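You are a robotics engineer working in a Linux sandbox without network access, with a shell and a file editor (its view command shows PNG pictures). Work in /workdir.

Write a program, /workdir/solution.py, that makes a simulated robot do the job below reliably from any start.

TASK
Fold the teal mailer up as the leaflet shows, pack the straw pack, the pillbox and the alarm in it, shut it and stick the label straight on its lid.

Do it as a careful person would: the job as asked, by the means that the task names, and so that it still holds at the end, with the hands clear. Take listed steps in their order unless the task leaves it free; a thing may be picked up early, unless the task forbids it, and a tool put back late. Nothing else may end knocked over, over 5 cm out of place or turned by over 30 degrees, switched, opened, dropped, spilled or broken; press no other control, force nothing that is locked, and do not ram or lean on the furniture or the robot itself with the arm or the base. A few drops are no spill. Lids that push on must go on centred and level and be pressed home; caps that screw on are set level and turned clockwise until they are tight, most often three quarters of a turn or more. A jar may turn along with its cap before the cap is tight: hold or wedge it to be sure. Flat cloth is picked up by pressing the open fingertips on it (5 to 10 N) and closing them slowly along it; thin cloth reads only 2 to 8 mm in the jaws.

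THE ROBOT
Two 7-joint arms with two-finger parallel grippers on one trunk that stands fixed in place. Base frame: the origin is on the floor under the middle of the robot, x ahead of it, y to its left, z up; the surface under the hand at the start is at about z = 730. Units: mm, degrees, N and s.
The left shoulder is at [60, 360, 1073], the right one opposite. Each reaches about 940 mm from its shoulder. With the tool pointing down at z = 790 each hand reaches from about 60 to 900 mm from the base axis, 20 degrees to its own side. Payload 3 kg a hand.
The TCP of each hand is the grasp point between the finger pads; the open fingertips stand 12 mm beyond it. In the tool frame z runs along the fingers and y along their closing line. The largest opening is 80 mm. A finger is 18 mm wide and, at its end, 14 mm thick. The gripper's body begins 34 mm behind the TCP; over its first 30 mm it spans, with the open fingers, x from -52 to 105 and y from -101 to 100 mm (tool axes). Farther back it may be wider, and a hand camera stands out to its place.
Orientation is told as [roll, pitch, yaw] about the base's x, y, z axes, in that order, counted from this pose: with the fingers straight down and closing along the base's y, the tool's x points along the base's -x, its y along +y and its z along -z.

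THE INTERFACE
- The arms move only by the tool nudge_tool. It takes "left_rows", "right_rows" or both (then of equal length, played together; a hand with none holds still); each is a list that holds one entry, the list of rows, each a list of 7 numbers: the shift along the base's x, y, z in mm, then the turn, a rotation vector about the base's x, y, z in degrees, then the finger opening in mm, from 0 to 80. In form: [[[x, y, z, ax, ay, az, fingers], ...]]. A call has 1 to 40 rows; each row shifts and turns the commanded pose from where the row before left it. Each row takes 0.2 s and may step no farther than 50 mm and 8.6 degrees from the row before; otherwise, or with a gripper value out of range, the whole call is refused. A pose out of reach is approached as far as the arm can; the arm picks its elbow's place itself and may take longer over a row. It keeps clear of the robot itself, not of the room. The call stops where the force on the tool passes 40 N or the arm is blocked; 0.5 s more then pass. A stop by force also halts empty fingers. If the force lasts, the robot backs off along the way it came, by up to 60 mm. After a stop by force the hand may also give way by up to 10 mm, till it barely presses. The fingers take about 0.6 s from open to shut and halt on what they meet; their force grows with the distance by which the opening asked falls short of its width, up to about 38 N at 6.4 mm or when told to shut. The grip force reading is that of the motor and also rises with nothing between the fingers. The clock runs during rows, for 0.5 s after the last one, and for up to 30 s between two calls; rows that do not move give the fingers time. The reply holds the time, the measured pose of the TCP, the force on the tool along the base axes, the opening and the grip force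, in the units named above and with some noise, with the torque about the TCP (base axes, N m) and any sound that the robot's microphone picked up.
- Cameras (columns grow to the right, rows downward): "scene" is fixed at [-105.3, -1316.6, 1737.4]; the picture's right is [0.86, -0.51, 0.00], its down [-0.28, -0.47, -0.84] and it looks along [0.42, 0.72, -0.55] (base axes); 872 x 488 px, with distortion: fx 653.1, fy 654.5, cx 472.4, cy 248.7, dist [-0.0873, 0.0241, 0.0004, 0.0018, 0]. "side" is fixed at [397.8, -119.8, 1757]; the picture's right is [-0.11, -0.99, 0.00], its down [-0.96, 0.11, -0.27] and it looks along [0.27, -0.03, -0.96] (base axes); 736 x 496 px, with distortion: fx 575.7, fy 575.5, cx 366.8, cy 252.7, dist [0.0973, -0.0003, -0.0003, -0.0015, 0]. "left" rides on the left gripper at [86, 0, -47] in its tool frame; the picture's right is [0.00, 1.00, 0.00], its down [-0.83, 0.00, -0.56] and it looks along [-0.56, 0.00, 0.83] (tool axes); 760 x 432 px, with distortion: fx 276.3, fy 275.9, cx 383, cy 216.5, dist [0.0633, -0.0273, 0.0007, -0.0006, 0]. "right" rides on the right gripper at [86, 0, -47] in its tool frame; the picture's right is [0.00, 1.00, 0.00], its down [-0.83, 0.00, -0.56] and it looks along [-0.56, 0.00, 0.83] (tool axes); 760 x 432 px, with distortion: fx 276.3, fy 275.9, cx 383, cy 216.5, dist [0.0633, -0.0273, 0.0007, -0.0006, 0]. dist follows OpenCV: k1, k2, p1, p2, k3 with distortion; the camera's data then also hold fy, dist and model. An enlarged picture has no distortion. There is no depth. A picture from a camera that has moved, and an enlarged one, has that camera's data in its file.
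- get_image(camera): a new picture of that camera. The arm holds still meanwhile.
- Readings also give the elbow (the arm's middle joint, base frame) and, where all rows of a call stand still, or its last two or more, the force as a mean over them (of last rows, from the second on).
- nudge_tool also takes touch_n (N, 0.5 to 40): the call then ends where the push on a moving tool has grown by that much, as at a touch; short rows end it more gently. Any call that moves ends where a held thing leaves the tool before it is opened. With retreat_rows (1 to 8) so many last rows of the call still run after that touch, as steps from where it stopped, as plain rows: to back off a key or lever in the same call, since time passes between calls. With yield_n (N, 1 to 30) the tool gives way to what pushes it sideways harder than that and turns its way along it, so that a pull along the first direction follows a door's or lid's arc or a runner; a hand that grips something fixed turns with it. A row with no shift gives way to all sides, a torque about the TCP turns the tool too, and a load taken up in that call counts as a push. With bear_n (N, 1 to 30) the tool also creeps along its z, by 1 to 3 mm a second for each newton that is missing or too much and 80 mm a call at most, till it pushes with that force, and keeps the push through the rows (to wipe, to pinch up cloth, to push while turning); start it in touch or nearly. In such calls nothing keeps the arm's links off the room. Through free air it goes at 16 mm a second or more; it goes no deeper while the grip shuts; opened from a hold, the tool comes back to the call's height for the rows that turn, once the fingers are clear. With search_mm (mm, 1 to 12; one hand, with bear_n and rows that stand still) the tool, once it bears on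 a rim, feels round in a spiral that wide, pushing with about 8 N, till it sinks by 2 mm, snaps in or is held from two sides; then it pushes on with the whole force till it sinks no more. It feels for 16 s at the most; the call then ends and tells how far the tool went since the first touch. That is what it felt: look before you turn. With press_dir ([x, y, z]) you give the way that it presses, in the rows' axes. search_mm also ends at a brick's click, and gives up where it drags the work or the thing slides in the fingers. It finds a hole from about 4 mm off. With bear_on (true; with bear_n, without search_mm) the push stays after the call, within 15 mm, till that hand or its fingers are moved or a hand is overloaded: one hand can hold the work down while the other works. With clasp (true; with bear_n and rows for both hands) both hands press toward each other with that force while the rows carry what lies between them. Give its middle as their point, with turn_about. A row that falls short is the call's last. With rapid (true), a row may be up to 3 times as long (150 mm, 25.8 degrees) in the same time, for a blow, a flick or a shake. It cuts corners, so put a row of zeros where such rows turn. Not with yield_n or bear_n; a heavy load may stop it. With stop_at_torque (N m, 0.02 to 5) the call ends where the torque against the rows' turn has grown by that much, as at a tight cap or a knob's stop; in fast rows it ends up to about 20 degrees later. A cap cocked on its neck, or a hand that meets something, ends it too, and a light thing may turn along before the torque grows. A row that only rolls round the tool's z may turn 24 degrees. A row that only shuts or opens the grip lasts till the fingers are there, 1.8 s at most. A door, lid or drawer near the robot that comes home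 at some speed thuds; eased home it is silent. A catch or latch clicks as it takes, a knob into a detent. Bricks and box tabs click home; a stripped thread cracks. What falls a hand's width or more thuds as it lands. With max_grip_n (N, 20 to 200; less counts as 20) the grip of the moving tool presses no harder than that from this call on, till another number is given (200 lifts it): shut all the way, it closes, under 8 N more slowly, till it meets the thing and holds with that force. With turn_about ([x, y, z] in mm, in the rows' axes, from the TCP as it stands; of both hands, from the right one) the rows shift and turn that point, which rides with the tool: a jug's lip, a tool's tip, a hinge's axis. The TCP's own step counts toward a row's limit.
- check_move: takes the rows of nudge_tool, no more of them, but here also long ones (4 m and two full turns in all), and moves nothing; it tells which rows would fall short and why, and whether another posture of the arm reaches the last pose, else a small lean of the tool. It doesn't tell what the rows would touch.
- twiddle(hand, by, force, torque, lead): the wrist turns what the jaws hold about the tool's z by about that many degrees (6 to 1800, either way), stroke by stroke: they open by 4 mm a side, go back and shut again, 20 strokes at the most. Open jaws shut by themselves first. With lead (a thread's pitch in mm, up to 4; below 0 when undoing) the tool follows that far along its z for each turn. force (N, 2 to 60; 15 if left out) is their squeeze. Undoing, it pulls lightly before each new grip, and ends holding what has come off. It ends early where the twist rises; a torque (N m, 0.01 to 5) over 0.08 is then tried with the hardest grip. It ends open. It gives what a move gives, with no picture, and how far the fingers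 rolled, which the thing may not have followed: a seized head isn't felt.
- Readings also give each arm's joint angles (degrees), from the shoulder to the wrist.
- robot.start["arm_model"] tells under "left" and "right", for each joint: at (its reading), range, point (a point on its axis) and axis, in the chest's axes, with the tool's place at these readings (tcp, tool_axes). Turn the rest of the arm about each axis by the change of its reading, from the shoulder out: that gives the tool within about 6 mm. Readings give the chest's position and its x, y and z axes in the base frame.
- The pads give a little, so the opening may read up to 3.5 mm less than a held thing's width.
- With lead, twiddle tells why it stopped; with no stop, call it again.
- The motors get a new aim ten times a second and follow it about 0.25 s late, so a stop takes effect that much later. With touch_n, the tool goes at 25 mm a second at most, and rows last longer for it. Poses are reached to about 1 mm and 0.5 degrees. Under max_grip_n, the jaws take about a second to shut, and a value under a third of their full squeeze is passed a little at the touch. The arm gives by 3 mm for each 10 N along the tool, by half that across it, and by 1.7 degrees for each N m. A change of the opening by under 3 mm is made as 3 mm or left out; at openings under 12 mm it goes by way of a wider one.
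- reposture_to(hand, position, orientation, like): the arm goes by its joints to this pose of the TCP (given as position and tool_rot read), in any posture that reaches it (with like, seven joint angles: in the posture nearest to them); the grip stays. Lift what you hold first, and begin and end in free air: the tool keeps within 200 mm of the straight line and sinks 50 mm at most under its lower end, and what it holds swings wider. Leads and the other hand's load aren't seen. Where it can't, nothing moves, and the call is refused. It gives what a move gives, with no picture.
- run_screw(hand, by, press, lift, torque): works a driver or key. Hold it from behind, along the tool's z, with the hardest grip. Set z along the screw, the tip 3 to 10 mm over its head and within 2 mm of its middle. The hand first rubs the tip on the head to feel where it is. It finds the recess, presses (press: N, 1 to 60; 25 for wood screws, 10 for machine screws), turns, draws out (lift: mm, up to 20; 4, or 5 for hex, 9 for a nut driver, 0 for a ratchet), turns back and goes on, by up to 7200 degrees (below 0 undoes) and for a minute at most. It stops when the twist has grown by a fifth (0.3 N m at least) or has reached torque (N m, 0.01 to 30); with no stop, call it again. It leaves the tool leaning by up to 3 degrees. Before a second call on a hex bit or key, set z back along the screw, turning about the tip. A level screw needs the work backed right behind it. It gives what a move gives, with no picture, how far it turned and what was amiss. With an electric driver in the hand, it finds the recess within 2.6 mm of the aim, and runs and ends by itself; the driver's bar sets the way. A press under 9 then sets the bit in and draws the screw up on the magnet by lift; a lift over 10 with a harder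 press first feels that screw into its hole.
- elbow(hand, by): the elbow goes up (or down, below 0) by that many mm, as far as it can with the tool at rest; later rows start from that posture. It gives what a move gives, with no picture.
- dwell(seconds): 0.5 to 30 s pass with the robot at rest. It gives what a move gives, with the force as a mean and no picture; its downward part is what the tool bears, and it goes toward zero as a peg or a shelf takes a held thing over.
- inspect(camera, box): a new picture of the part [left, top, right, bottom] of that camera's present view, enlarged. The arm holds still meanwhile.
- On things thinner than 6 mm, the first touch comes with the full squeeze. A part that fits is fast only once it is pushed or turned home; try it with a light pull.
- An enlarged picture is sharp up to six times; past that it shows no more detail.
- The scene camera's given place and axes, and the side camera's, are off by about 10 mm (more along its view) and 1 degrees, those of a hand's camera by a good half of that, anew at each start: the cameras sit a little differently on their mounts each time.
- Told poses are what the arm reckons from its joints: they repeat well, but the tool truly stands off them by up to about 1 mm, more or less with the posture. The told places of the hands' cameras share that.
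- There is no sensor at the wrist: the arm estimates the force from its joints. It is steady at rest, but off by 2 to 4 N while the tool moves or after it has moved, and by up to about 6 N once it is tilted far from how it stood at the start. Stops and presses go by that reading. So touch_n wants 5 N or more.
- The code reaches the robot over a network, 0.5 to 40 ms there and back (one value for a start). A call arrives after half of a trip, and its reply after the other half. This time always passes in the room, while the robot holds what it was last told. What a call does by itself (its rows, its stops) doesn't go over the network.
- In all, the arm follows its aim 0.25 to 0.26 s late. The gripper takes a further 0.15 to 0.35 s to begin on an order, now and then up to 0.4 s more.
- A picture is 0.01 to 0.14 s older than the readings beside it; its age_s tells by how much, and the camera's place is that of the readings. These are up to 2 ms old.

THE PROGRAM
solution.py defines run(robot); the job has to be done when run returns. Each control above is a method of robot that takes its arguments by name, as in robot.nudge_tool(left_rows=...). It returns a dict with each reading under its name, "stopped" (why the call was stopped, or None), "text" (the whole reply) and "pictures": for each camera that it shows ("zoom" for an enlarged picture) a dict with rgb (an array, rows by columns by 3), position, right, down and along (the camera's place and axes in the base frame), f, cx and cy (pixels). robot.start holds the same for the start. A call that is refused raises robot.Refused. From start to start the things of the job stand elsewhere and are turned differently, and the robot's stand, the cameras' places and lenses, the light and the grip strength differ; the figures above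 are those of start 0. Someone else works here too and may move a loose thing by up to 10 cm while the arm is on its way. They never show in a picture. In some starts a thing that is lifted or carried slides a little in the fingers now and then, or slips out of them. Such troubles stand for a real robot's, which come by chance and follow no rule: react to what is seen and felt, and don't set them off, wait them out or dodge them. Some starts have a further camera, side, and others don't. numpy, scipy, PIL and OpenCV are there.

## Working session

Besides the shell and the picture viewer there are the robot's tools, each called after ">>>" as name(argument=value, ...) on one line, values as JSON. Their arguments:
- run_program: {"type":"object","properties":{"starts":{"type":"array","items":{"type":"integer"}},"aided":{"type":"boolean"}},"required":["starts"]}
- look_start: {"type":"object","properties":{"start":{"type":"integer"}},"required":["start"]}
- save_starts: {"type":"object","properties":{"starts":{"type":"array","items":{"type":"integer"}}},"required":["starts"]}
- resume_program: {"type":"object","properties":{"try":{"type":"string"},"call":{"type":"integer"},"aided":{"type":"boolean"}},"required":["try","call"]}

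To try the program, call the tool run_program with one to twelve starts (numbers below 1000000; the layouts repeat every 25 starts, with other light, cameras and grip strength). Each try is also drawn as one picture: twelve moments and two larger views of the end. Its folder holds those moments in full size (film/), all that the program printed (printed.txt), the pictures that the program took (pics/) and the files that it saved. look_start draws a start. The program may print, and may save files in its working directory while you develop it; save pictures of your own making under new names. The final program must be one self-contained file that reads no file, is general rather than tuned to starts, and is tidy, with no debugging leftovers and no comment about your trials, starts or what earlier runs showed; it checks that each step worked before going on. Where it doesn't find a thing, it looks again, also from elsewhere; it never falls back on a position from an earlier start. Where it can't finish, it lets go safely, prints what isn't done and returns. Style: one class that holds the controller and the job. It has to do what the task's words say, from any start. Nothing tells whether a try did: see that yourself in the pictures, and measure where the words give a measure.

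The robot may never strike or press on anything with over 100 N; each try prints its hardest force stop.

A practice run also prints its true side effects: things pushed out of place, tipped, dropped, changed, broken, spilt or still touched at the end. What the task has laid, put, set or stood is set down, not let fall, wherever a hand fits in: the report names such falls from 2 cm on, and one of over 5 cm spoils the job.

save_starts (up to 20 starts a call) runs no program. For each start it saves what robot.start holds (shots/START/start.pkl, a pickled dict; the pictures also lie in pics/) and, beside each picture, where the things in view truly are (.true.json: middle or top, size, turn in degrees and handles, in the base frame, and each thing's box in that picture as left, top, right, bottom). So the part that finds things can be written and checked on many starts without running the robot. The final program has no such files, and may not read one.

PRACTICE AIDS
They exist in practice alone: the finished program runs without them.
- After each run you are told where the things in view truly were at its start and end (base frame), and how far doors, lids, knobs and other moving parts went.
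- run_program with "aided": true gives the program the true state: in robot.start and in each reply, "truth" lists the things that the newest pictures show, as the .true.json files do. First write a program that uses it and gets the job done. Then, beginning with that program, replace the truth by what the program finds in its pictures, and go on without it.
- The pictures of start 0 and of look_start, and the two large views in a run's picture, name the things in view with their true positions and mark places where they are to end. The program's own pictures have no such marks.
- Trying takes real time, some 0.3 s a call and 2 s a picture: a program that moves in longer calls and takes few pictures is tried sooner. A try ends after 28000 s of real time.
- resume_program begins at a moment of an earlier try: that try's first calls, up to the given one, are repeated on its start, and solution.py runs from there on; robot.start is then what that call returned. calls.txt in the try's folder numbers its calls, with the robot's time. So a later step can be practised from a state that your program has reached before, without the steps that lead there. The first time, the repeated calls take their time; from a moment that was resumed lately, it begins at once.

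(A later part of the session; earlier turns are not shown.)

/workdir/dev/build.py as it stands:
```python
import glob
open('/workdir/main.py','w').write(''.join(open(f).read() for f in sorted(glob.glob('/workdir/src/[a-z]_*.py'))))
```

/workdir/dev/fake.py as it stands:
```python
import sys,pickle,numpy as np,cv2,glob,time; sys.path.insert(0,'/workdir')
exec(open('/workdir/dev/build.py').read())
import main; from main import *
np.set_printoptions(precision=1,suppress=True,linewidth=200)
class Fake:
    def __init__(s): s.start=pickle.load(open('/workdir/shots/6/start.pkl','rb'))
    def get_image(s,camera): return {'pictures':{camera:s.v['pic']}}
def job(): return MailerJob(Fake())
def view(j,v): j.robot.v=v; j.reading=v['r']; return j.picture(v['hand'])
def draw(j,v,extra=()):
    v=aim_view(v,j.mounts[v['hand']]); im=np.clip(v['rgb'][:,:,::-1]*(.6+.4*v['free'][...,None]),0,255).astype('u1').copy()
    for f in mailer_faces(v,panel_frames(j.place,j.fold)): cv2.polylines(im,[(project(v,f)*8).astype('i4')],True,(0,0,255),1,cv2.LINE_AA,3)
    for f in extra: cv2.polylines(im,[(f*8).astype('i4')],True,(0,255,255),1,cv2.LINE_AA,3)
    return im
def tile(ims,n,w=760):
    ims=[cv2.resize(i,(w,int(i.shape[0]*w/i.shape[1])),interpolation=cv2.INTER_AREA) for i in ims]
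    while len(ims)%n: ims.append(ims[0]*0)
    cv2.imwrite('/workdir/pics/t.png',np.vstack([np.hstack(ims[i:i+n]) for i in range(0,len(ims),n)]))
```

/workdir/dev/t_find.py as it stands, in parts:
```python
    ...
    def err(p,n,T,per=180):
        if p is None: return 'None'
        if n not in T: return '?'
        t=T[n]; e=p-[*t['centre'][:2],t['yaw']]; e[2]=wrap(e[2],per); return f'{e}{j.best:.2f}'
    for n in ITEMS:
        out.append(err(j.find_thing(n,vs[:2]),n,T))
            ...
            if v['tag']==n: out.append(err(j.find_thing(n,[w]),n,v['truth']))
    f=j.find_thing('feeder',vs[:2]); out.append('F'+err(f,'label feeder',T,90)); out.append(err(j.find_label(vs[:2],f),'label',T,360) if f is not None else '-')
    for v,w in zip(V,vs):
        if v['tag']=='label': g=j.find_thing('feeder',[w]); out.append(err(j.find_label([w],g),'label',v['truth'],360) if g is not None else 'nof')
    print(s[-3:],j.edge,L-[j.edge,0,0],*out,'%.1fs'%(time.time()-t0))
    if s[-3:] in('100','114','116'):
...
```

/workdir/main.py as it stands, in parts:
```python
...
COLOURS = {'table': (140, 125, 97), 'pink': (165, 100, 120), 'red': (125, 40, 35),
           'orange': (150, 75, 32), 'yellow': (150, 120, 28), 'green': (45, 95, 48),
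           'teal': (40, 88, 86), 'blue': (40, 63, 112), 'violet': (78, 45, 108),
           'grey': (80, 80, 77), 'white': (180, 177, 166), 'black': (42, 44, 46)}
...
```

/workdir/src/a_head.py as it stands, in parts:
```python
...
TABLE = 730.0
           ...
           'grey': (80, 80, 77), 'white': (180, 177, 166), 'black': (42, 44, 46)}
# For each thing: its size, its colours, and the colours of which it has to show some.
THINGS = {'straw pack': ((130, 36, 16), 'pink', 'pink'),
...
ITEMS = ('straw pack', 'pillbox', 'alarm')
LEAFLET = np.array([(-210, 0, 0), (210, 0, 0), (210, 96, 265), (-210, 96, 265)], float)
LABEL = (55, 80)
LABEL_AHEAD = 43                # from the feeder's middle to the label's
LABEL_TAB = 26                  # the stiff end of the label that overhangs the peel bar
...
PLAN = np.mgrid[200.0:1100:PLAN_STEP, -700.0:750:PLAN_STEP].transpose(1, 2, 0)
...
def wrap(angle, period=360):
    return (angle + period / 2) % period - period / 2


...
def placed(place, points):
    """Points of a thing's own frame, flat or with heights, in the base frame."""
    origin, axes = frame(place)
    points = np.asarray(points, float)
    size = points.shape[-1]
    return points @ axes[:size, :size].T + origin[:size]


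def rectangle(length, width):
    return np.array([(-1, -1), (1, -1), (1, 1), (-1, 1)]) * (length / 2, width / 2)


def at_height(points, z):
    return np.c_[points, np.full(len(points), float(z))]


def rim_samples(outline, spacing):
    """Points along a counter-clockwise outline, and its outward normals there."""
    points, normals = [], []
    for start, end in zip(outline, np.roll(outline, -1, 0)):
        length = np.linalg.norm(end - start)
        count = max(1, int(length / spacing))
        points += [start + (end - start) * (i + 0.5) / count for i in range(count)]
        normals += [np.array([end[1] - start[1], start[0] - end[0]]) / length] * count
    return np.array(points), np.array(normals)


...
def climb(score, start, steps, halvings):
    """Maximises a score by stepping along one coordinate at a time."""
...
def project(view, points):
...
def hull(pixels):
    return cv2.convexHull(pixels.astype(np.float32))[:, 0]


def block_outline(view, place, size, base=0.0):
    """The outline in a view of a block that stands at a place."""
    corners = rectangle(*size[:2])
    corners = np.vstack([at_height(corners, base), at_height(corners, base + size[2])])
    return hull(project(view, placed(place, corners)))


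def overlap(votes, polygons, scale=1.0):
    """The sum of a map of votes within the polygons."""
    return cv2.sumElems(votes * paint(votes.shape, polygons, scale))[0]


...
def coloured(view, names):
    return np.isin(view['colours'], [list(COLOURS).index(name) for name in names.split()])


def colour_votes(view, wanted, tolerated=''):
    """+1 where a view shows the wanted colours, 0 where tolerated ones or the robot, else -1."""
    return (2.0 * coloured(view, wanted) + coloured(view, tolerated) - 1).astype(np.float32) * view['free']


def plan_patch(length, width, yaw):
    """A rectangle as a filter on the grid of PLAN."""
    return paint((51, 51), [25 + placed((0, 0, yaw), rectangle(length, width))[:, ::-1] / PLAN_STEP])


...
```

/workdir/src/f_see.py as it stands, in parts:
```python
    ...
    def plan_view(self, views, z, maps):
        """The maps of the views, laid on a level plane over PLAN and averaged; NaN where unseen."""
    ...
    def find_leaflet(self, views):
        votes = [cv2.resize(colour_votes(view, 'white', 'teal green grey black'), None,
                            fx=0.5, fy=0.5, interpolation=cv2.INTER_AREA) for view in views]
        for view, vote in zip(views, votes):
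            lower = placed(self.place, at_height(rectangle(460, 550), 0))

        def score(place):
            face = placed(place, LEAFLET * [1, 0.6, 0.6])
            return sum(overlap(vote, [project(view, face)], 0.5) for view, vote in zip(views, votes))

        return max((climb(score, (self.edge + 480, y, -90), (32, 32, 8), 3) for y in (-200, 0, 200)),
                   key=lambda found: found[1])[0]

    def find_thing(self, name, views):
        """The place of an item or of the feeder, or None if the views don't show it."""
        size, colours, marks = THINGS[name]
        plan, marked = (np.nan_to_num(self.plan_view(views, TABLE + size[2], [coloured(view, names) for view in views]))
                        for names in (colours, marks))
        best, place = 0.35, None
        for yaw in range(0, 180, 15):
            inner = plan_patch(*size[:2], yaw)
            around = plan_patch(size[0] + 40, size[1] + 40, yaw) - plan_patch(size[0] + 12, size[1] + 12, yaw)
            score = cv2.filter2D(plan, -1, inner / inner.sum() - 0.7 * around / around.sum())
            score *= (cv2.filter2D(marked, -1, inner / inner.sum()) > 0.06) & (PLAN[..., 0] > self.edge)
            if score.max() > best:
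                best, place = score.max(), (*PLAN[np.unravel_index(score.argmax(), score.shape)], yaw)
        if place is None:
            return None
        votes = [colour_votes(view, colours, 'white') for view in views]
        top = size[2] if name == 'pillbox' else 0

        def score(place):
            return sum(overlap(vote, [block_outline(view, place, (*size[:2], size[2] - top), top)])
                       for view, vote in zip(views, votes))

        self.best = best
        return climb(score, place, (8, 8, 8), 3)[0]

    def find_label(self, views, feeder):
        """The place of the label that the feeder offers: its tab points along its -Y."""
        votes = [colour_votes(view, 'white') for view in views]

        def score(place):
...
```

View /workdir/pics/t.png

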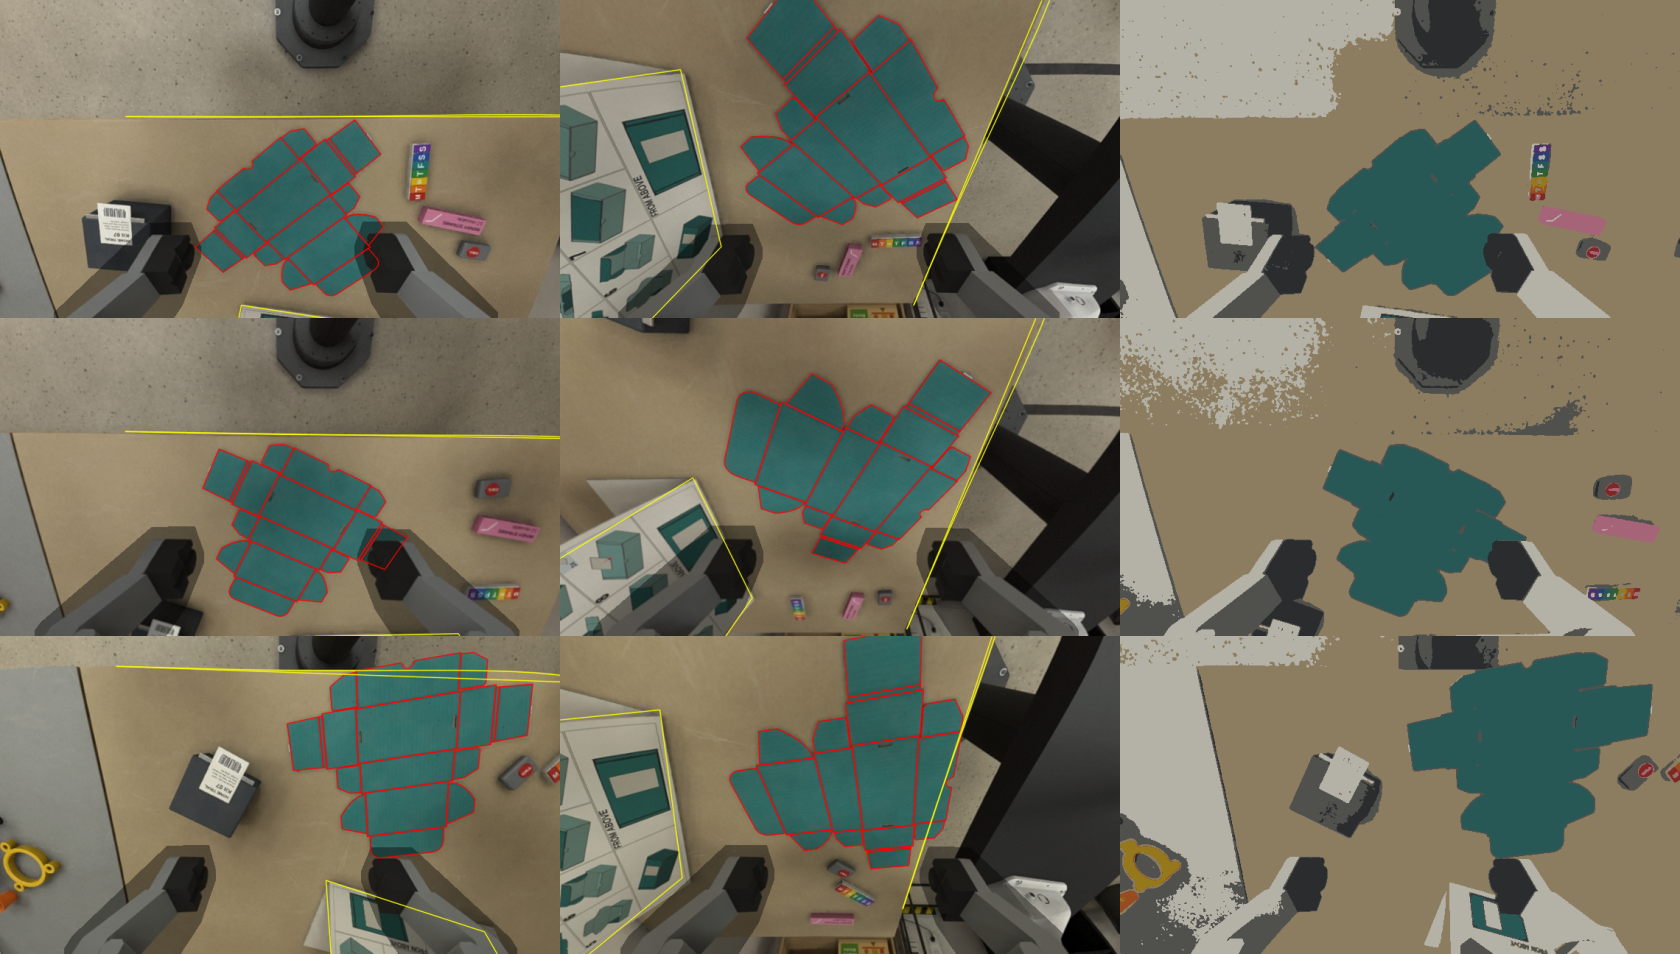

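```bash
cd /workdir; python3 - <<'E'
p='src/a_head.py'; s=open(p).read()
a=s.index("# For each thing"); b=s.index("ITEMS = ")
s=s[:a]+'''# For each thing: length, width, foot and top of its coloured part; its colours; the colours
# that tell it from the others; and the colours around it.
THINGS = {'straw pack': ((130, 36, 0, 16), 'pink', 'pink', 'table teal'),
          'pillbox': ((119, 32, 16, 16), 'red orange yellow green teal blue violet', 'green blue violet', 'table'),
          'alarm': ((62, 40, 0, 15), 'grey black red', 'red', 'table teal'),
          'label': ((55, 80, 75, 75), 'white', 'white', 'grey black')}
FEEDER = (120, 118, 0, 75)
'''+s[b:]
s=s.replace("LABEL = (55, 80)\n","")
a=s.index("def block_outline"); b=s.index("def overlap")
s=s[:a]+'''def block_outline(view, place, size):
    """The outline in a view of a block that stands at a place."""
    corners = np.vstack([at_height(rectangle(*size[:2]), z) for z in size[2:]])
    return hull(project(view, placed(place, corners)))


'''+s[b:]
open(p,'w').write(s)
p='src/f_see.py'; s=open(p).read()
s=s[:s.index("    def find_thing")]
s=s.replace('''        for view, vote in zip(views, votes):
            lower = placed(self.place, at_height(rectangle(460, 550), 0))
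''','')
s+='''    def find_thing(self, name, views):
        """The place of an item or of the label, or None if the views don't show it."""
        size, colours, marks, surround = THINGS[name]
        own, marked, around, table = (
            np.nan_to_num(self.plan_view(views, TABLE + size[3], [coloured(view, names) for view in views]))
            for names in (colours, marks, surround, 'table teal'))
        on_table = (cv2.blur(table, (75, 75)) > 0.15) & (PLAN[..., 0] > self.edge)
        best, place = 0.25, None
        for yaw in range(0, 180, 15):
            inner = plan_patch(*size[:2], yaw)
            ring = plan_patch(size[0] + 44, size[1] + 44, yaw) - plan_patch(size[0] + 14, size[1] + 14, yaw)
            score = cv2.filter2D(own, -1, inner / inner.sum()) * cv2.filter2D(around, -1, ring / ring.sum())
            score *= on_table & (cv2.filter2D(marked, -1, inner / inner.sum()) > 0.06)
            if score.max() > best:
                best, place = score.max(), (*PLAN[np.unravel_index(score.argmax(), score.shape)], yaw)
        if place is None:
            return None

        def covered(votes, place, size):
            return sum(overlap(vote, [block_outline(view, place, size)]) for view, vote in zip(views, votes))

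        self.best = best
        votes = [colour_votes(view, colours, 'white') for view in views]
        place, _ = climb(lambda place: covered(votes, place, size), place, (8, 8, 8), 5)
        if name == 'label':
            votes = [colour_votes(view, surround, 'white') for view in views]
            place = max(place, place - [0, 0, 180], key=lambda place: covered(votes, feeder_of(place), FEEDER))
        return place
'''
s=s.replace("colour_votes(view, colours, 'white') for view in views]\n        place, _","colour_votes(view, colours) for view in views]\n        place, _")
open(p,'w').write(s)
p='src/a_head.py'; s=open(p).read()
s=s.replace('''def rim_samples''','''def feeder_of(label):
    """The feeder's place for a label's, whose tab points along its -Y."""
    return np.r_[placed(label, (0, LABEL_AHEAD)), label[2]]


def rim_samples''')
open(p,'w').write(s)
E
cd dev; python3 - <<'E'
s=open('t_find.py').read()
a=s.index("    f=j.find_thing('feeder'"); b=s.index("    print(s[-3:]")
s=s[:a]+s[b:]
s=s.replace("for n in ITEMS:","for n in ITEMS+('label',):").replace("e[2]=wrap(e[2],per)","e[2]=wrap(e[2],360 if n=='label' else 180)")
open('t_find.py','w').write(s)
E
python3 t_find.py
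```

```text
100 430.0 [ 504.  -96. -101.] [0.2 1.  0. ]0.86 [ 0.   0.  -0.2]0.80 [ 0.2  0.  -1. ]0.59 [0.2 1.  0. ]0.60 [-3.8  1.5 -1. ]0.76 [-2.5  1.2 -1. ]0.83 [ 1. -1.  0.]0.43 [ 1.2 -1.   0. ]0.53 [ 1.8 -0.5  0. ]0.67 3.7s
101 386.0 [536.  92. -94.] [-5.   3.5  6.2]0.39 [-0.5 -0.2  0.2]0.84 [-2.  -0.8  1.2]0.58 [-3.  1.  0.]0.61 [-0.5  1.   4.5]0.87 [-4.   3.   0.5]0.92 None [1.  0.5 0.5]0.49 [2.  0.5 0. ]0.61 3.9s
102 430.0 [ 540.  -52. -104.] [0. 2. 1.]0.81 [-1.5 -1.   0. ]0.81 [-0.5 -1.  -0.5]0.57 [ 0. -1.  1.]0.60 [-5.  1.  1.]0.63 [-5.  2.  1.]0.92 [  51. -196.  -12.]0.31 [1.2 0.8 0. ]0.50 [1.  1.2 0. ]0.61 4.4s
103 334.0 [520.  92. -99.] [2.5 5.  2. ]0.29 [1.2 0.2 0.2]0.77 [ 2. -2. -1.]0.57 [0.  1.5 1. ]0.60 [-1.2 -2.   4. ]0.78 [-2.5  1.5  2. ]0.93 [-1.5 -0.8  0. ]0.74 [-1.   0.5 -0.5]0.52 [-1.   0.5  0.5]0.69 4.5s
104 334.0 [ 456. -260.  -87.] [ 0.   0.8 -1. ]0.88 [ 2.  -0.2 -1. ]0.89 [ 0.2 -1.   1.2]0.59 [1.8 0.  0. ]0.64 [-1.  0. -1.]0.73 [-1.  1. -1.]0.80 [-9. 10. 83.]0.26 [263.   45.5  16. ]0.51 [-0.5  1.  -0.8]0.61 4.6s
105 386.0 [476.   8. -91.] [5. 1. 2.]0.54 [ 3.8 -1.   0. ]0.93 None [3. 0. 0.]0.67 [1.5 0.  2. ]0.73 [ 0.   1.8 -0.5]0.92 [0.5 0.  1. ]0.29 [ 1.   1.  -0.5]0.51 [0.8 0.8 0.2]0.64 3.9s
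110 434.0 [516. -16. -85.] [2.  1.2 0.2]0.89 [0.2 0.  0. ]0.84 [ 2. -2. -2.]0.40 [-1.  -2.  -1.5]0.66 [ 0. -3. -3.]0.71 [-2.   1.2 -1. ]0.86 [ 1. -1. -1.]0.34 [0.  0.5 0. ]0.58 [0. 1. 0.]0.68 3.8s
112 386.0 [512. -72. -86.] [-2.2  1.8  1. ]0.83 [1.  1.2 0.2]0.86 [-3.  -1.5 -1. ]0.53 [1.5 1.  0. ]0.58 [-3.5 -3.   0. ]0.83 [-1.  3.  2.]0.92 [0. 0. 0.]0.44 [ 1. -1.  0.]0.50 [ 1.  -0.5  0. ]0.64 4.2s
114 430.0 [496.  40. -88.] [-0.8  1.8 -1. ]0.86 [1.2 0.  0. ]0.82 [-1. -2.  1.]0.61 [-1.  0. -1.]0.57 [-2.  0.  2.]0.87 [-3.5  4.5  3. ]0.95 [-145. -224.   22.]0.41 [0.  0.5 0. ]0.68 [0.  1.  0.2]0.73 4.1s
116 286.0 [ 508.  100. -109.] [-0.5  1.8 -2. ]0.97 [0.8 0.8 0. ]0.84 [-0.8  2.  -1.8]0.69 [ 1.   1.5 -0.5]0.67 [2.  0.  0.5]0.79 [-1.   1.   0.2]0.86 [ 0.5 -1.   1. ]0.56 [ 1.  -0.5  1. ]0.48 [ 1.  -0.8  0. ]0.53 4.1s
120 334.0 [540. 140. -78.] [ 0.5  1.  -0.5]0.94 [1. 1. 0.]0.92 [0. 1. 0.]0.59 [1.5 0.5 1. ]0.67 [0.2 0.8 3. ]0.81 [-0.5  2.   1.8]0.89 [-0.5  0.  -2. ]0.49 [ 0.   0.5 -1. ]0.55 [-0.5  0.5 -0.5]0.67 3.9s
122 430.0 [ 512.  -56. -100.] [-1.2  1.5 -1. ]0.85 [2.  0.5 0. ]0.88 [ 2.5 -0.2  1. ]0.61 [2. 2. 0.]0.67 [-1.2  2.   4.5]0.74 [ 0.   2.2 -1. ]0.81 [ 0.5 -2.  -2. ]0.56 [ 0.5 -0.8 -0.5]0.57 [ 1. -1. -1.]0.70 3.6s
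```

```bash
cd /workdir/dev; cat > t_lab2.py <<'E'
from fake import *
ims=[]
for n,idx in(('101',[0,1]),('102',[0,1]),('104',[0,1]),('104',[7]),('114',[0,1]),('105',[0,1])):
    s='/workdir/runs/061_start'+n; V=pickle.load(open(s+'/views.pkl','rb')); j=job(); j.mounts,j.gains,j.place=pickle.load(open(s+'/cal.pkl','rb'))
    vs=[view(j,V[i]) for i in idx]; j.edge=300; p=j.find_thing('label',vs); v=vs[-1]
    ims+=[draw(j,v,[] if p is None else [block_outline(v,p,THINGS['label'][0])]),np.array(list(COLOURS.values()),'u1')[v['colours']][:,:,::-1]]
tile(ims,4,460)
E
python3 t_lab2.py
```

```text
(no output)
```

View /workdir/pics/t.png

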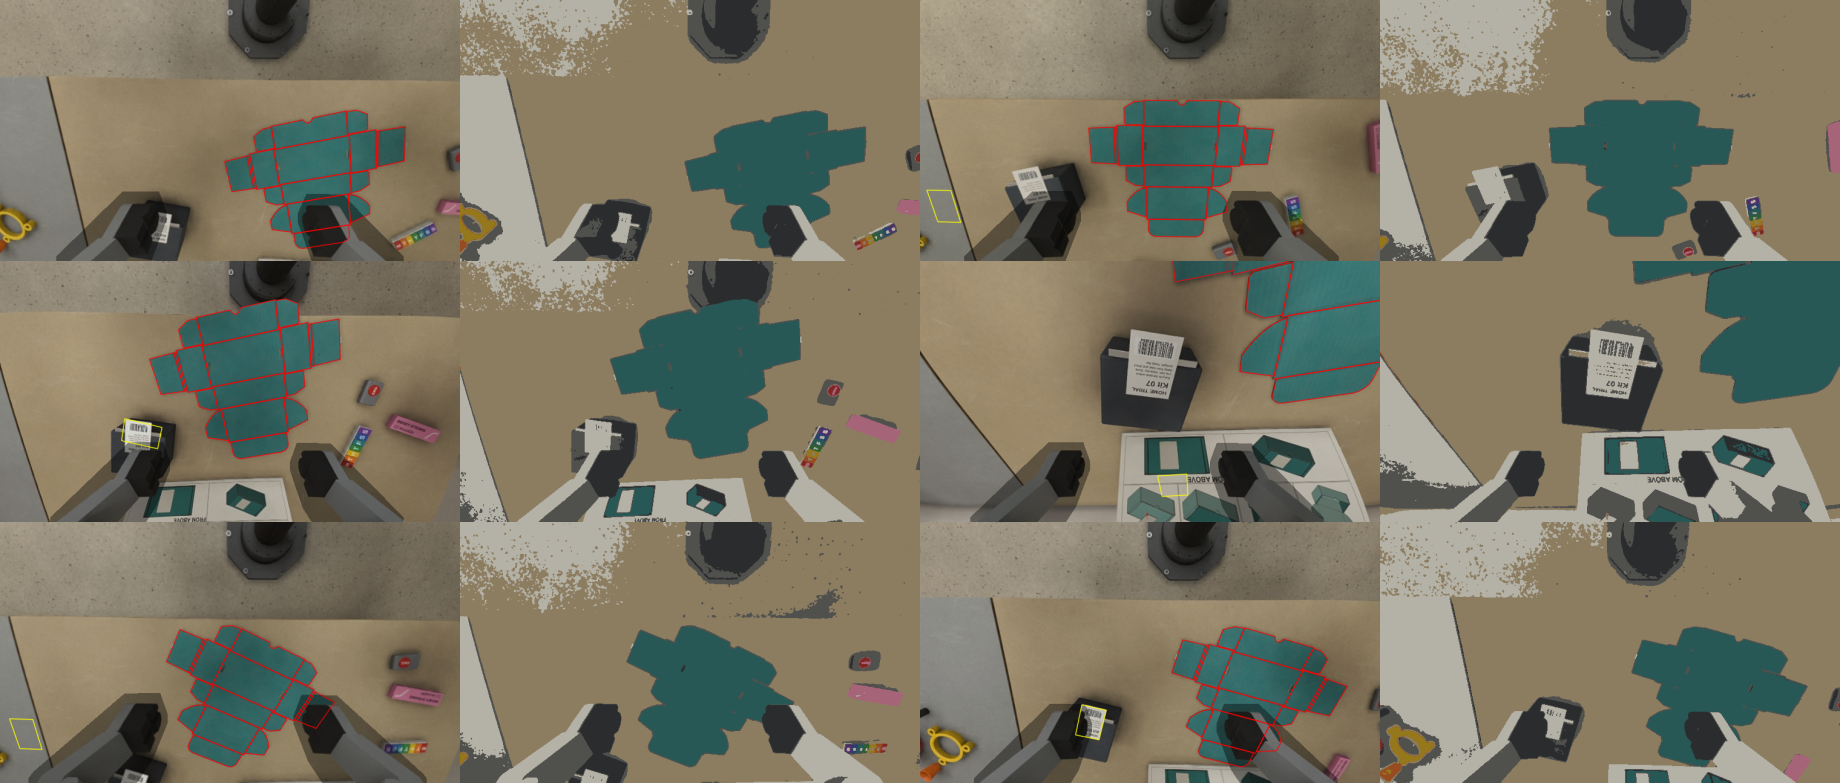

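```bash
cd /workdir; ls runs/058_start6 runs/059_start6 runs/060_start6; cat runs/058_start6/printed.txt | tail -30; echo; cat runs/059_start6/printed.txt | tail -40; grep -ho "STOP [^[]*" runs/*/printed.txt | cut -c1-100 | sed 's/[0-9.]\+/N/g' | sort | uniq -c; grep -h ">>" runs/*/printed.txt | cut -c1-150| sed 's/[0-9.]\+/N/g' | sort | uniq -c | sort -rn | head -20; cat dev/t_lab.py
```

```text
runs/058_start6:
calls.txt
film
film.png
pics
printed.txt
solution.py

runs/059_start6:
calls.txt
film
film.png
pics
printed.txt
solution.py

runs/060_start6:
calls.txt
film
film.png
pics
printed.txt
solution.py
left_position: [535.1, -221.4, 890.2]
left_tool_rot: [0.1, -25.2, -67.9]
left_wrist_force: [-0.8, 0.5, 0.8]
left_mean force: [0.07, 1.42, 1.06]
left_ft_torque: [-0.16, -0.21, 0.0]
left_gripper_width: 79.9
left_grasp_force: 0.0
left_joint angles: [31.0, 41.5, 21.1, 97.4, -12.0, 19.9, -13.1]
left_elbow: [273.9, 197.1, 1259.0]
right_position: [588.1, -368.2, 820.4]
right_tool_rot: [-46.2, 0.0, 112.2]
right_wrist_force: [1.2, -2.2, 14.1]
right_mean force: [-3.03, -4.58, -0.17]
right_ft_torque: [0.27, -0.58, -0.25]
right_gripper_width: 2.3
right_grasp_force: 40.9
right_joint angles: [-88.4, 76.0, 64.6, 133.0, -138.3, 23.1, -36.2]
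right_elbow: [143.0, -672.9, 1115.0]
right joints allow a turn about the tool's z of: [170.0, -220.0]
chest position: [-0.1, 0.1, 1073.0]
chest axes: [[1.0, 0.0001, 0.0003], [-0.0001, 1.0, -0.0001], [-0.0003, 0.0001, 1.0]]
stops so far: 1, the hardest at 40 
now 774.2 [  0.1 -27.9  82.9] [ 2.2  2.2 16.5] 1.7 [-0.4 -0.9 90. ] -68.0 34 [55.0, 80.0, 0.0] [805.0, 835.0]
shut 775.6 [  0.  -28.   82.8] [ 2.3  1.4 16.1] 2.0 [-0.4 -0.9 90. ] -68.0 34 [55.0, 80.0, 0.0] [805.0, 835.0]
peel 776.5 [ -0.1 -25.3  86.4] [ 3.1  0.  13.8] 0.3 [-0.7 -1.9 93. ] -67.0 44 [55.0, 80.0, 0.0] [805.0, 842.0]
peel 778.1 [ -0.3 -18.7  98.6] [ 0.6 -2.7 -1.8] 0.3 [-0.3  9.8 90. ] -67.0 19 [55.0, 80.0, 0.0] [805.0, 836.0]
peel 779.8 [  0.3  -5.7 118.1] [ 0.5 -2.8 -0.6] 0.3 [  0.3  19.3 100. ] -67.0 38 [55.0, 80.0, 0.0] [805.0, 855.0]
peel 781.5 [  0.    4.1 138. ] [ 0.4 -3.3 -0.8] 0.3 [ -0.7  25.1 114. ] -67.0 49 [55.0, 80.0, 0.0] [814.0, 875.0]
peel 784.1 [  0.2   3.4 177.4] [-0.  -2.2 -1.1] 0.3 [ -0.1  23.8 154. ] -67.0 50 [55.0, 80.0, 0.0] [854.0, 914.0]
free 786.6 [  0.1   3.6 177.4] [-0.  -2.2 -1.3] 0.3 [ -0.1  23.8 154. ] -67.0 50 [55.0, 80.0, 0.0] [853.0, 914.0]

jump [ -11.    8.   55.  141. -104.   40.   44.] 26.0 118.0
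  repost 4.0 [ 1.3 -0.3 -1.5 -0.1 -0.2 -0.7  0.1] 
over 798.9 [ 21.4 -11.6 121. ] [ 1.7 -1.5 -1.4] 0.3 [-130.4   10.6  130.2] [ 0.  -1.5  1.6] [ 20.8  10.9 100. ] -91.0 43 [803.0, 857.0] 90.2
lay 800.0 [ 21.1 -12.  112. ] [ 2.4 -0.6 -1.3] 0.3 [-130.4   10.6  130.4] [ 0.3 -1.6  2.2] [20.8 11.9 92. ] -91.0 41 [796.0, 848.0] 90.1
lay 801.8 [ 22.3 -22.3  98.9] [ 1.3  0.6 -1. ] 0.3 [-130.4   10.8  130.3] [ 0.5 -1.2  1.8] [21.9  5.9 86. ] -90.0 26 [798.0, 835.0] 77.0
lay 803.3 [ 21.4 -27.2  85.8] [ 1.8 -0.7 -0.3] 0.3 [-130.3   10.9  130.2] [ 0.9 -0.8  2.7] [22.   2.9 79. ] -90.0 7 [797.0, 822.0] 83.2
  >> stops so far: 1, the hardest at 40 N
press 811.1 [ 21.6 -26.3  85.7] [ 1.9  1.7 -2.6] 0.3 [21.6 24.4 71.1] [-1.4 -3.7  7.9] [22.   2.9 79. ] -90.0 20 [795.0, 822.0] 89.7
      left f-/lid 0.8; f+/lid 0.8
open 812.5 [ 21.3 -23.5  90.8] [ 2.8 -1.  -2.5] 13.2 [21.7 24.6 70.7] [-3.2 -3.1  9.3] [22.   2.9 78. ] -90.0 22 [794.0, 821.0] 91.5
off 813.4 [ 21.4 -28.7  93.2] [ 1.2 -0.2 -2.7] 13.2 [21.7 24.6 70.7] [-3.5 -3.6  9.4] [22.   2.9 77. ] -90.0 21 [794.0, 820.0] 91.5
off 814.9 [ 22.3 -40.5  95.2] [ 1.7 -2.2 -0.8] 13.2 [21.7 24.7 70.7] [-2.1 -4.4 10.7] [22.  -0.1 65. ] -90.0 3 [794.0, 796.0] 91.5
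off 816.9 [ 22.4 -61.3  98.7] [ 2.8 -1.6 -0.8] 13.2 [21.8 24.9 70.7] [-1.9 -3.7 11. ] [22.  -0.1 65. ] -90.0 3 [794.0, 796.0] 91.5
end 819.1 [ 21.9 -71.  195.4] [ 1.3 -1.4  0.4] 13.2 [ 20.6  24.8 127.1] [-0.2 -1.1  1.5] [22.   1.9 77. ] -90.0 12 [798.0, 815.0] 77.3
      2 STOP stopped in row N (left hand): the arm was blocked (arm near the other arm); the commanded  
      4 STOP stopped in row N (left hand): the arm was blocked (forearm on the other arm); the commande 
      1 STOP stopped in row N (left hand): the arm was blocked (hand on something outside); the commanded p
      1 STOP stopped in row N (left hand): the force on the tool passed its limit at N N (the reading 
      2 STOP stopped in row N (left hand): the force on the tool passed its limit at N N (the readings 
      1 STOP stopped in row N (left hand): the force on the tool passed its limit at N N (the readings are
      2 STOP stopped in row N (left hand): the force on the tool passed its limit at N N (the readings are 
      1 STOP stopped in row N (right hand): the arm was blocked (arm near the other arm); the commanded 
      1 STOP stopped in row N (right hand): the arm was blocked (hand on something outside); the comman 
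      2 STOP stopped in row N (right hand): the force on the tool passed its limit at N N (the readin 
      2 STOP stopped in row N (right hand): the force on the tool passed its limit at N N (the reading 
      1 STOP stopped in row N (right hand): the force on the tool passed its limit at N N (the readings ar
      6 STOP stopped in row N (right hand): the force on the tool passed its limit at N N (the readings are
      2 STOP stopped in row N (right hand): the held thing left the tool; the commanded pose is now the 
      1 STOP t: N
     17   >> the left forearm leant on something, up to N N
      6   >> stops so far: N, the hardest at N N
      5   >> stops so far: N
      5   >> heard: click
      4   >> the right forearm leant on something, up to N N
      3   >> the left wrist leant on something, up to N N
from lib import *
import post,pickle,json,glob
D=pickle.load(open('/workdir/shots/6/start.pkl','rb')); A={h:post.Arm(D,h) for h in('left','right')}
print(A['right'].lim.T, A['right'].at); print(A['right'].pt,A['right'].ax,A['right'].tcp)
rng=np.random.default_rng(0)
def sols(a,p,R,n=150):
    q=rng.uniform(a.lim[:,0]+15,a.lim[:,1]-15,(n,7)); q[:,1]=rng.uniform(-40,60,n); q[:,2]*=.6; q[:,0]*=.6
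    for i in range(40): q=np.clip(a.step(q,p,R),a.lim[:,0]+1,a.lim[:,1]-1)
    P,_,t,r=a.fk(q); ok=(np.linalg.norm(t-p,axis=1)<1)&(np.abs(r-R).max((1,2))<.01)
    q=q[ok]; m=np.minimum(q-a.lim[:,0],a.lim[:,1]-q).min(1); C,r=a.balls(q); zl=(C[:,:,2]-r).min(1)-730
    return q,m,zl
for s in(6,16,23,17,22,14,10,'box'):
    if s=='box': L=dict(centre=[490,-20,800],yaw=-90)
    else: L=[t for f in glob.glob(f'/workdir/shots/{s}/pics/*.true.json') for t in json.load(open(f))['things'] if t['name']=='label'][0]
    M=rv([0,0,L['yaw']])
    for lean in(55,40,25):
        R=M@ori(0,lean,-90); p=np.array(L['centre'])+M@[0,-28,0]-12.3*R[:,2]
        q,m,zl=sols(A['right'],p,R)
        for name,k in(('nat',(np.abs(q[:,4])<70)&(zl>30)&(np.abs(q[:,2])<70)),('flip',(np.abs(q[:,4])>=70)&(zl>30)&(np.abs(q[:,2])<70))):
            if k.any(): i=np.argmax(m*k); print(s,lean,name,q[i].round(),m[i].round(),zl[i].round())
```

```bash
cd /workdir; cat runs/057_start6/solution.py; echo ------; cat runs/058_start6/solution.py; echo ------; cat runs/059_start6/solution.py; echo -----; cat runs/060_start6/solution.py; cat runs/060_start6/printed.txt | cut -c1-200 | tail -30; python3 - <<'E'
import pickle
d=pickle.load(open('/workdir/shots/6/start.pkl','rb')); print(d['arm_model']['right']['range'],d['arm_model']['left']['range']); print([k for k in d])
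E
```

```text
import sys,time; sys.path.insert(0,'/workdir/dev')
from seq import *
def run(robot):
    c=B(robot); c.frame(622,-354,-68)
    def lab(tag):
        c.pic('left'); t=c.truth['label']; print(tag,c.r['t'],c.loc('right'),c.force('right')@c.M,c.r['right_gripper_width'],(np.array(t['centre'])-c.O)@c.M,t['yaw'],t['tilt'],t['size'],t['foot_top_z'])
    try:
        lean=45; R=ori(0,lean,-90); P=lambda y,z,g,R=R:c.W((0,y,75+z),R,g)
        c.m(left=c.W((-150,-30,150),ori(180,25,180),80))
        path=[P(-90,90,26),P(-55,5,26),P(-27,0,26),P(-27,60,0)]
        c.m(right=c.W((0,-90,200),ori(0),26)); jump(c,'right',path)
        c.m(right=path[1],v=20); c.m(right=path[2],v=5); lab('in')
        c.m(right=[P(-27,0,0)]*5); lab('shut')
        for y,z in((-25,12),(-18,30),(-5,50),(5,70),(5,110)):
            c.m(right=P(y,z,0),v=4); lab('peel')
        c.wait(2); lab('free'); c.pic('right')
    except Abort: c.pic('scene')
------
import sys,time; sys.path.insert(0,'/workdir/dev')
from seq import *
def run(robot):
    c=B(robot); c.frame(622,-354,-68); print(robot.start['text'][:900])
    def lab(tag):
        c.zoom('left',c.O+c.M@[0,-10,85],170); t=c.truth['label']; print(tag,c.r['t'],c.loc('right'),c.force('right')@c.M,c.r['right_gripper_width'],(np.array(t['centre'])-c.O)@c.M,t['yaw'],t['tilt'],t['size'],t['foot_top_z'])
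    try:
        lean=45; R=ori(0,lean,-90); P=lambda y,z,g,R=R:c.W((0,y,75+z),R,g)
        c.m(left=c.W((-130,10,100),ori(180,35,180),80),v=15); lab('now'); c.pic('right')
        c.m(right=[(None,None,0)]*4,ok=True); lab('shut')
        for y,z in((-25,12),(-18,30),(-5,50),(5,70),(5,110)):
            c.m(right=P(y,z,0),v=4); lab('peel')
        c.wait(2); lab('free'); c.pic('right')
    except Abort: c.pic('scene')
------
import sys,time; sys.path.insert(0,'/workdir/dev')
from seq import *
def run(robot):
    c=B(robot); c.frame(496.5,-11,-91)
    def lab(tag,cam='left'):
        c.pic(cam); t=c.truth['label']; print(tag,c.r['t'],c.loc('right'),c.force('right')@c.M,c.r['right_gripper_width'],c.loc('left'),c.force('left')@c.M,(np.array(t['centre'])-c.O)@c.M,t['yaw'],t['tilt'],t['foot_top_z'],c.a('lid'))
    try:
        c.cmd['right'][2]=0
        R=ori(0,52,-90); P=lambda y,z,g=0,R=R:c.W((21,y,65.7+z),R,g)
        up(c,'left',120); c.m(left=c.W((-200,60,220),ori(180),0)); up(c,'right',60)
        path=[P(-12,130),P(-12,52),P(-26,20),P(-70,30),P(-70,130)]
        jump(c,'right',path); c.cmd['right'][2]=0
        c.m(left=c.W((-130,10,130),ori(180,25,180),80))
        c.m(right=P(-12,56),v=15); lab('over')
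        for y,z in((-12,47),(-22,34),(-26.4,21)): c.m(right=P(y,z),v=3); lab('lay')
        L=ori(90,32,90); Q=lambda y,z:c.W((21,y,65.7+z),L,0,low(L,0))
        c.m(left=[c.W((-130,60,170),ori(135,25,135),0),Q(90,80),Q(32,14)],v=25); c.m(left=Q(32,-1),v=2); bear(c,'left',10); lab('press','right'); c.rep('left')
        c.m(right=[P(-26.4+4,21+5,13)]*4); lab('open','right')
        for y,z in((-28,28),(-40,30),(-60,34)): c.m(right=P(y,z,13),v=3); lab('off','right')
        c.m(right=P(-70,130,13)); up(c,'left',60); lab('end')
    except Abort: c.pic('scene')
-----
import sys,time; sys.path.insert(0,'/workdir/dev')
from seq import *
def run(robot):
    c=B(robot); c.frame(496.5,-11,-91); N=['lid','tuck flap','back wall','front wall']
    def lab(tag):
        c.pic('left'); t=c.truth['label']; print(tag,c.r['t'],c.loc('left'),c.force('left')@c.M,[c.a(n) for n in N],t['foot_top_z'],t['tilt'])
    try:
        up(c,'right',80); c.m(right=c.W((250,-50,230),ori(0,30,-60),0)); 
        c.m(left=[c.W((-20,0,160),ori(180),0)])
        for X,Y,f,T,v in((-30,-40,12,5,3),(21,-30,10,1,3),(21,25,10,1,3),(-30,25,10,1,25),(-30,-40,25,10,1)):
            L=ori(180); Q=lambda z:c.W((X,Y,65.7+z),L,0)
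            c.m(left=[Q(50),Q(25)],v=20); c.m(left=Q(0),v=3); bear(c,'left',f,6,on=False); lab(f'press {X} {Y}'); c.wait(T)
            up(c,'left',8,v); lab('  8'); up(c,'left',25,v*3); lab('  33'); c.wait(3); lab('  later')
    except Abort: c.pic('scene')
  >> stops so far: 1, the hardest at 40 N
press -30 -40 831.1 [-28.9 -41.1  63.9] [-2.7 -4.  13.4] [90.7, 89.0, 90.7, 89.7] [794.0, 797.0] 1
  8 837.7 [-29.9 -40.7  67.9] [-0.1 -0.7  0. ] [90.6, 89.0, 90.7, 89.7] [794.0, 797.0] 1
  33 838.8 [-29.3 -41.2  92.2] [-0.9 -0.5  1. ] [90.6, 89.0, 90.7, 89.7] [794.0, 797.0] 1
  later 842.4 [-29.1 -41.2  92.2] [-0.8 -0.7  1. ] [90.6, 89.0, 90.7, 89.7] [794.0, 797.0] 1
  >> stops so far: 1, the hardest at 40 N
press 21 -30 847.9 [ 21.8 -29.9  63.2] [-3.2 -3.3  9.3] [91.5, 88.1, 91.2, 89.2] [792.0, 796.0] 3
  8 850.6 [ 21.6 -29.6  66.5] [-0.1 -0.8  0.1] [91.4, 88.2, 91.1, 89.3] [792.0, 796.0] 3
  33 851.7 [ 20.7 -30.   91.2] [-1.  -1.2 -0.2] [91.4, 88.2, 91.1, 89.3] [792.0, 796.0] 3
  later 855.2 [ 20.9 -30.   91.2] [-0.9 -1.3  0. ] [91.4, 88.2, 91.1, 89.3] [792.0, 796.0] 3
  >> stops so far: 1, the hardest at 40 N
press 21 25 861.0 [21.4 26.1 65.8] [-2.4 -2.4  9.9] [91.5, 88.1, 90.9, 89.3] [792.0, 796.0] 2
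  8 863.6 [21.  25.3 70.5] [0.5 0.1 1.1] [83.0, 95.9, 91.0, 89.4] [797.0, 806.0] 6
  33 864.9 [21.3 25.1 94.9] [ 0.8 -1.1  0.6] [82.3, 96.5, 91.0, 89.4] [797.0, 807.0] 7
  later 868.5 [21.4 25.1 94.9] [ 0.3 -1.2  0.9] [82.3, 96.5, 91.0, 89.4] [797.0, 807.0] 7
  >> stops so far: 1, the hardest at 40 N
press -30 25 874.0 [-29.7  25.   65. ] [-4.  -5.1 11. ] [91.5, 88.1, 90.9, 89.4] [792.0, 796.0] 2
  8 876.3 [-29.5  25.5  68.5] [-0.1 -1.4  1. ] [85.5, 93.8, 90.9, 89.4] [797.0, 802.0] 4
  33 877.0 [-30.1  25.6  92.8] [-0.8 -0.3  0. ] [82.3, 96.5, 90.9, 89.4] [797.0, 807.0] 7
  later 880.5 [-29.9  25.5  92.8] [-0.5 -0.6  0.1] [82.3, 96.5, 90.9, 89.4] [797.0, 807.0] 7
  >> stops so far: 1, the hardest at 40 N
press -30 -40 886.3 [-30.3 -39.6  63.4] [-5.9 -5.3 24.5] [91.5, 88.2, 90.1, 90.3] [793.0, 796.0] 2
  8 899.0 [-29.  -39.2  64. ] [-0.6 -0.3  8.4] [91.2, 88.4, 90.3, 90.0] [794.0, 797.0] 2
  33 901.3 [-29.5 -40.5  86.5] [-0.9 -1.4  0.7] [90.3, 89.3, 90.4, 89.9] [795.0, 797.0] 1
  later 904.8 [-29.5 -40.4  86.4] [-0.6 -1.3  0.5] [90.3, 89.3, 90.4, 89.9] [795.0, 797.0] 1
[[-164.0, 164.0], [-99.0, 99.0], [-164.0, 164.0], [6.0, 174.0], [-164.0, 164.0], [-33.0, 179.0], [-209.0, 119.0]] [[-164.0, 164.0], [-99.0, 99.0], [-164.0, 164.0], [6.0, 174.0], [-164.0, 164.0], [-33.0, 179.0], [-209.0, 119.0]]
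['stopped', 'text', 't', 'left_position', 'left_tool_rot', 'left_wrist_force', 'left_ft_torque', 'left_gripper_width', 'left_grasp_force', 'left_joint angles', 'left_elbow', 'right_position', 'right_tool_rot', 'right_wrist_force', 'right_ft_torque', 'right_gripper_width', 'right_grasp_force', 'right_joint angles', 'right_elbow', 'chest position', 'chest axes', 'pictures', 'arm_model']
```

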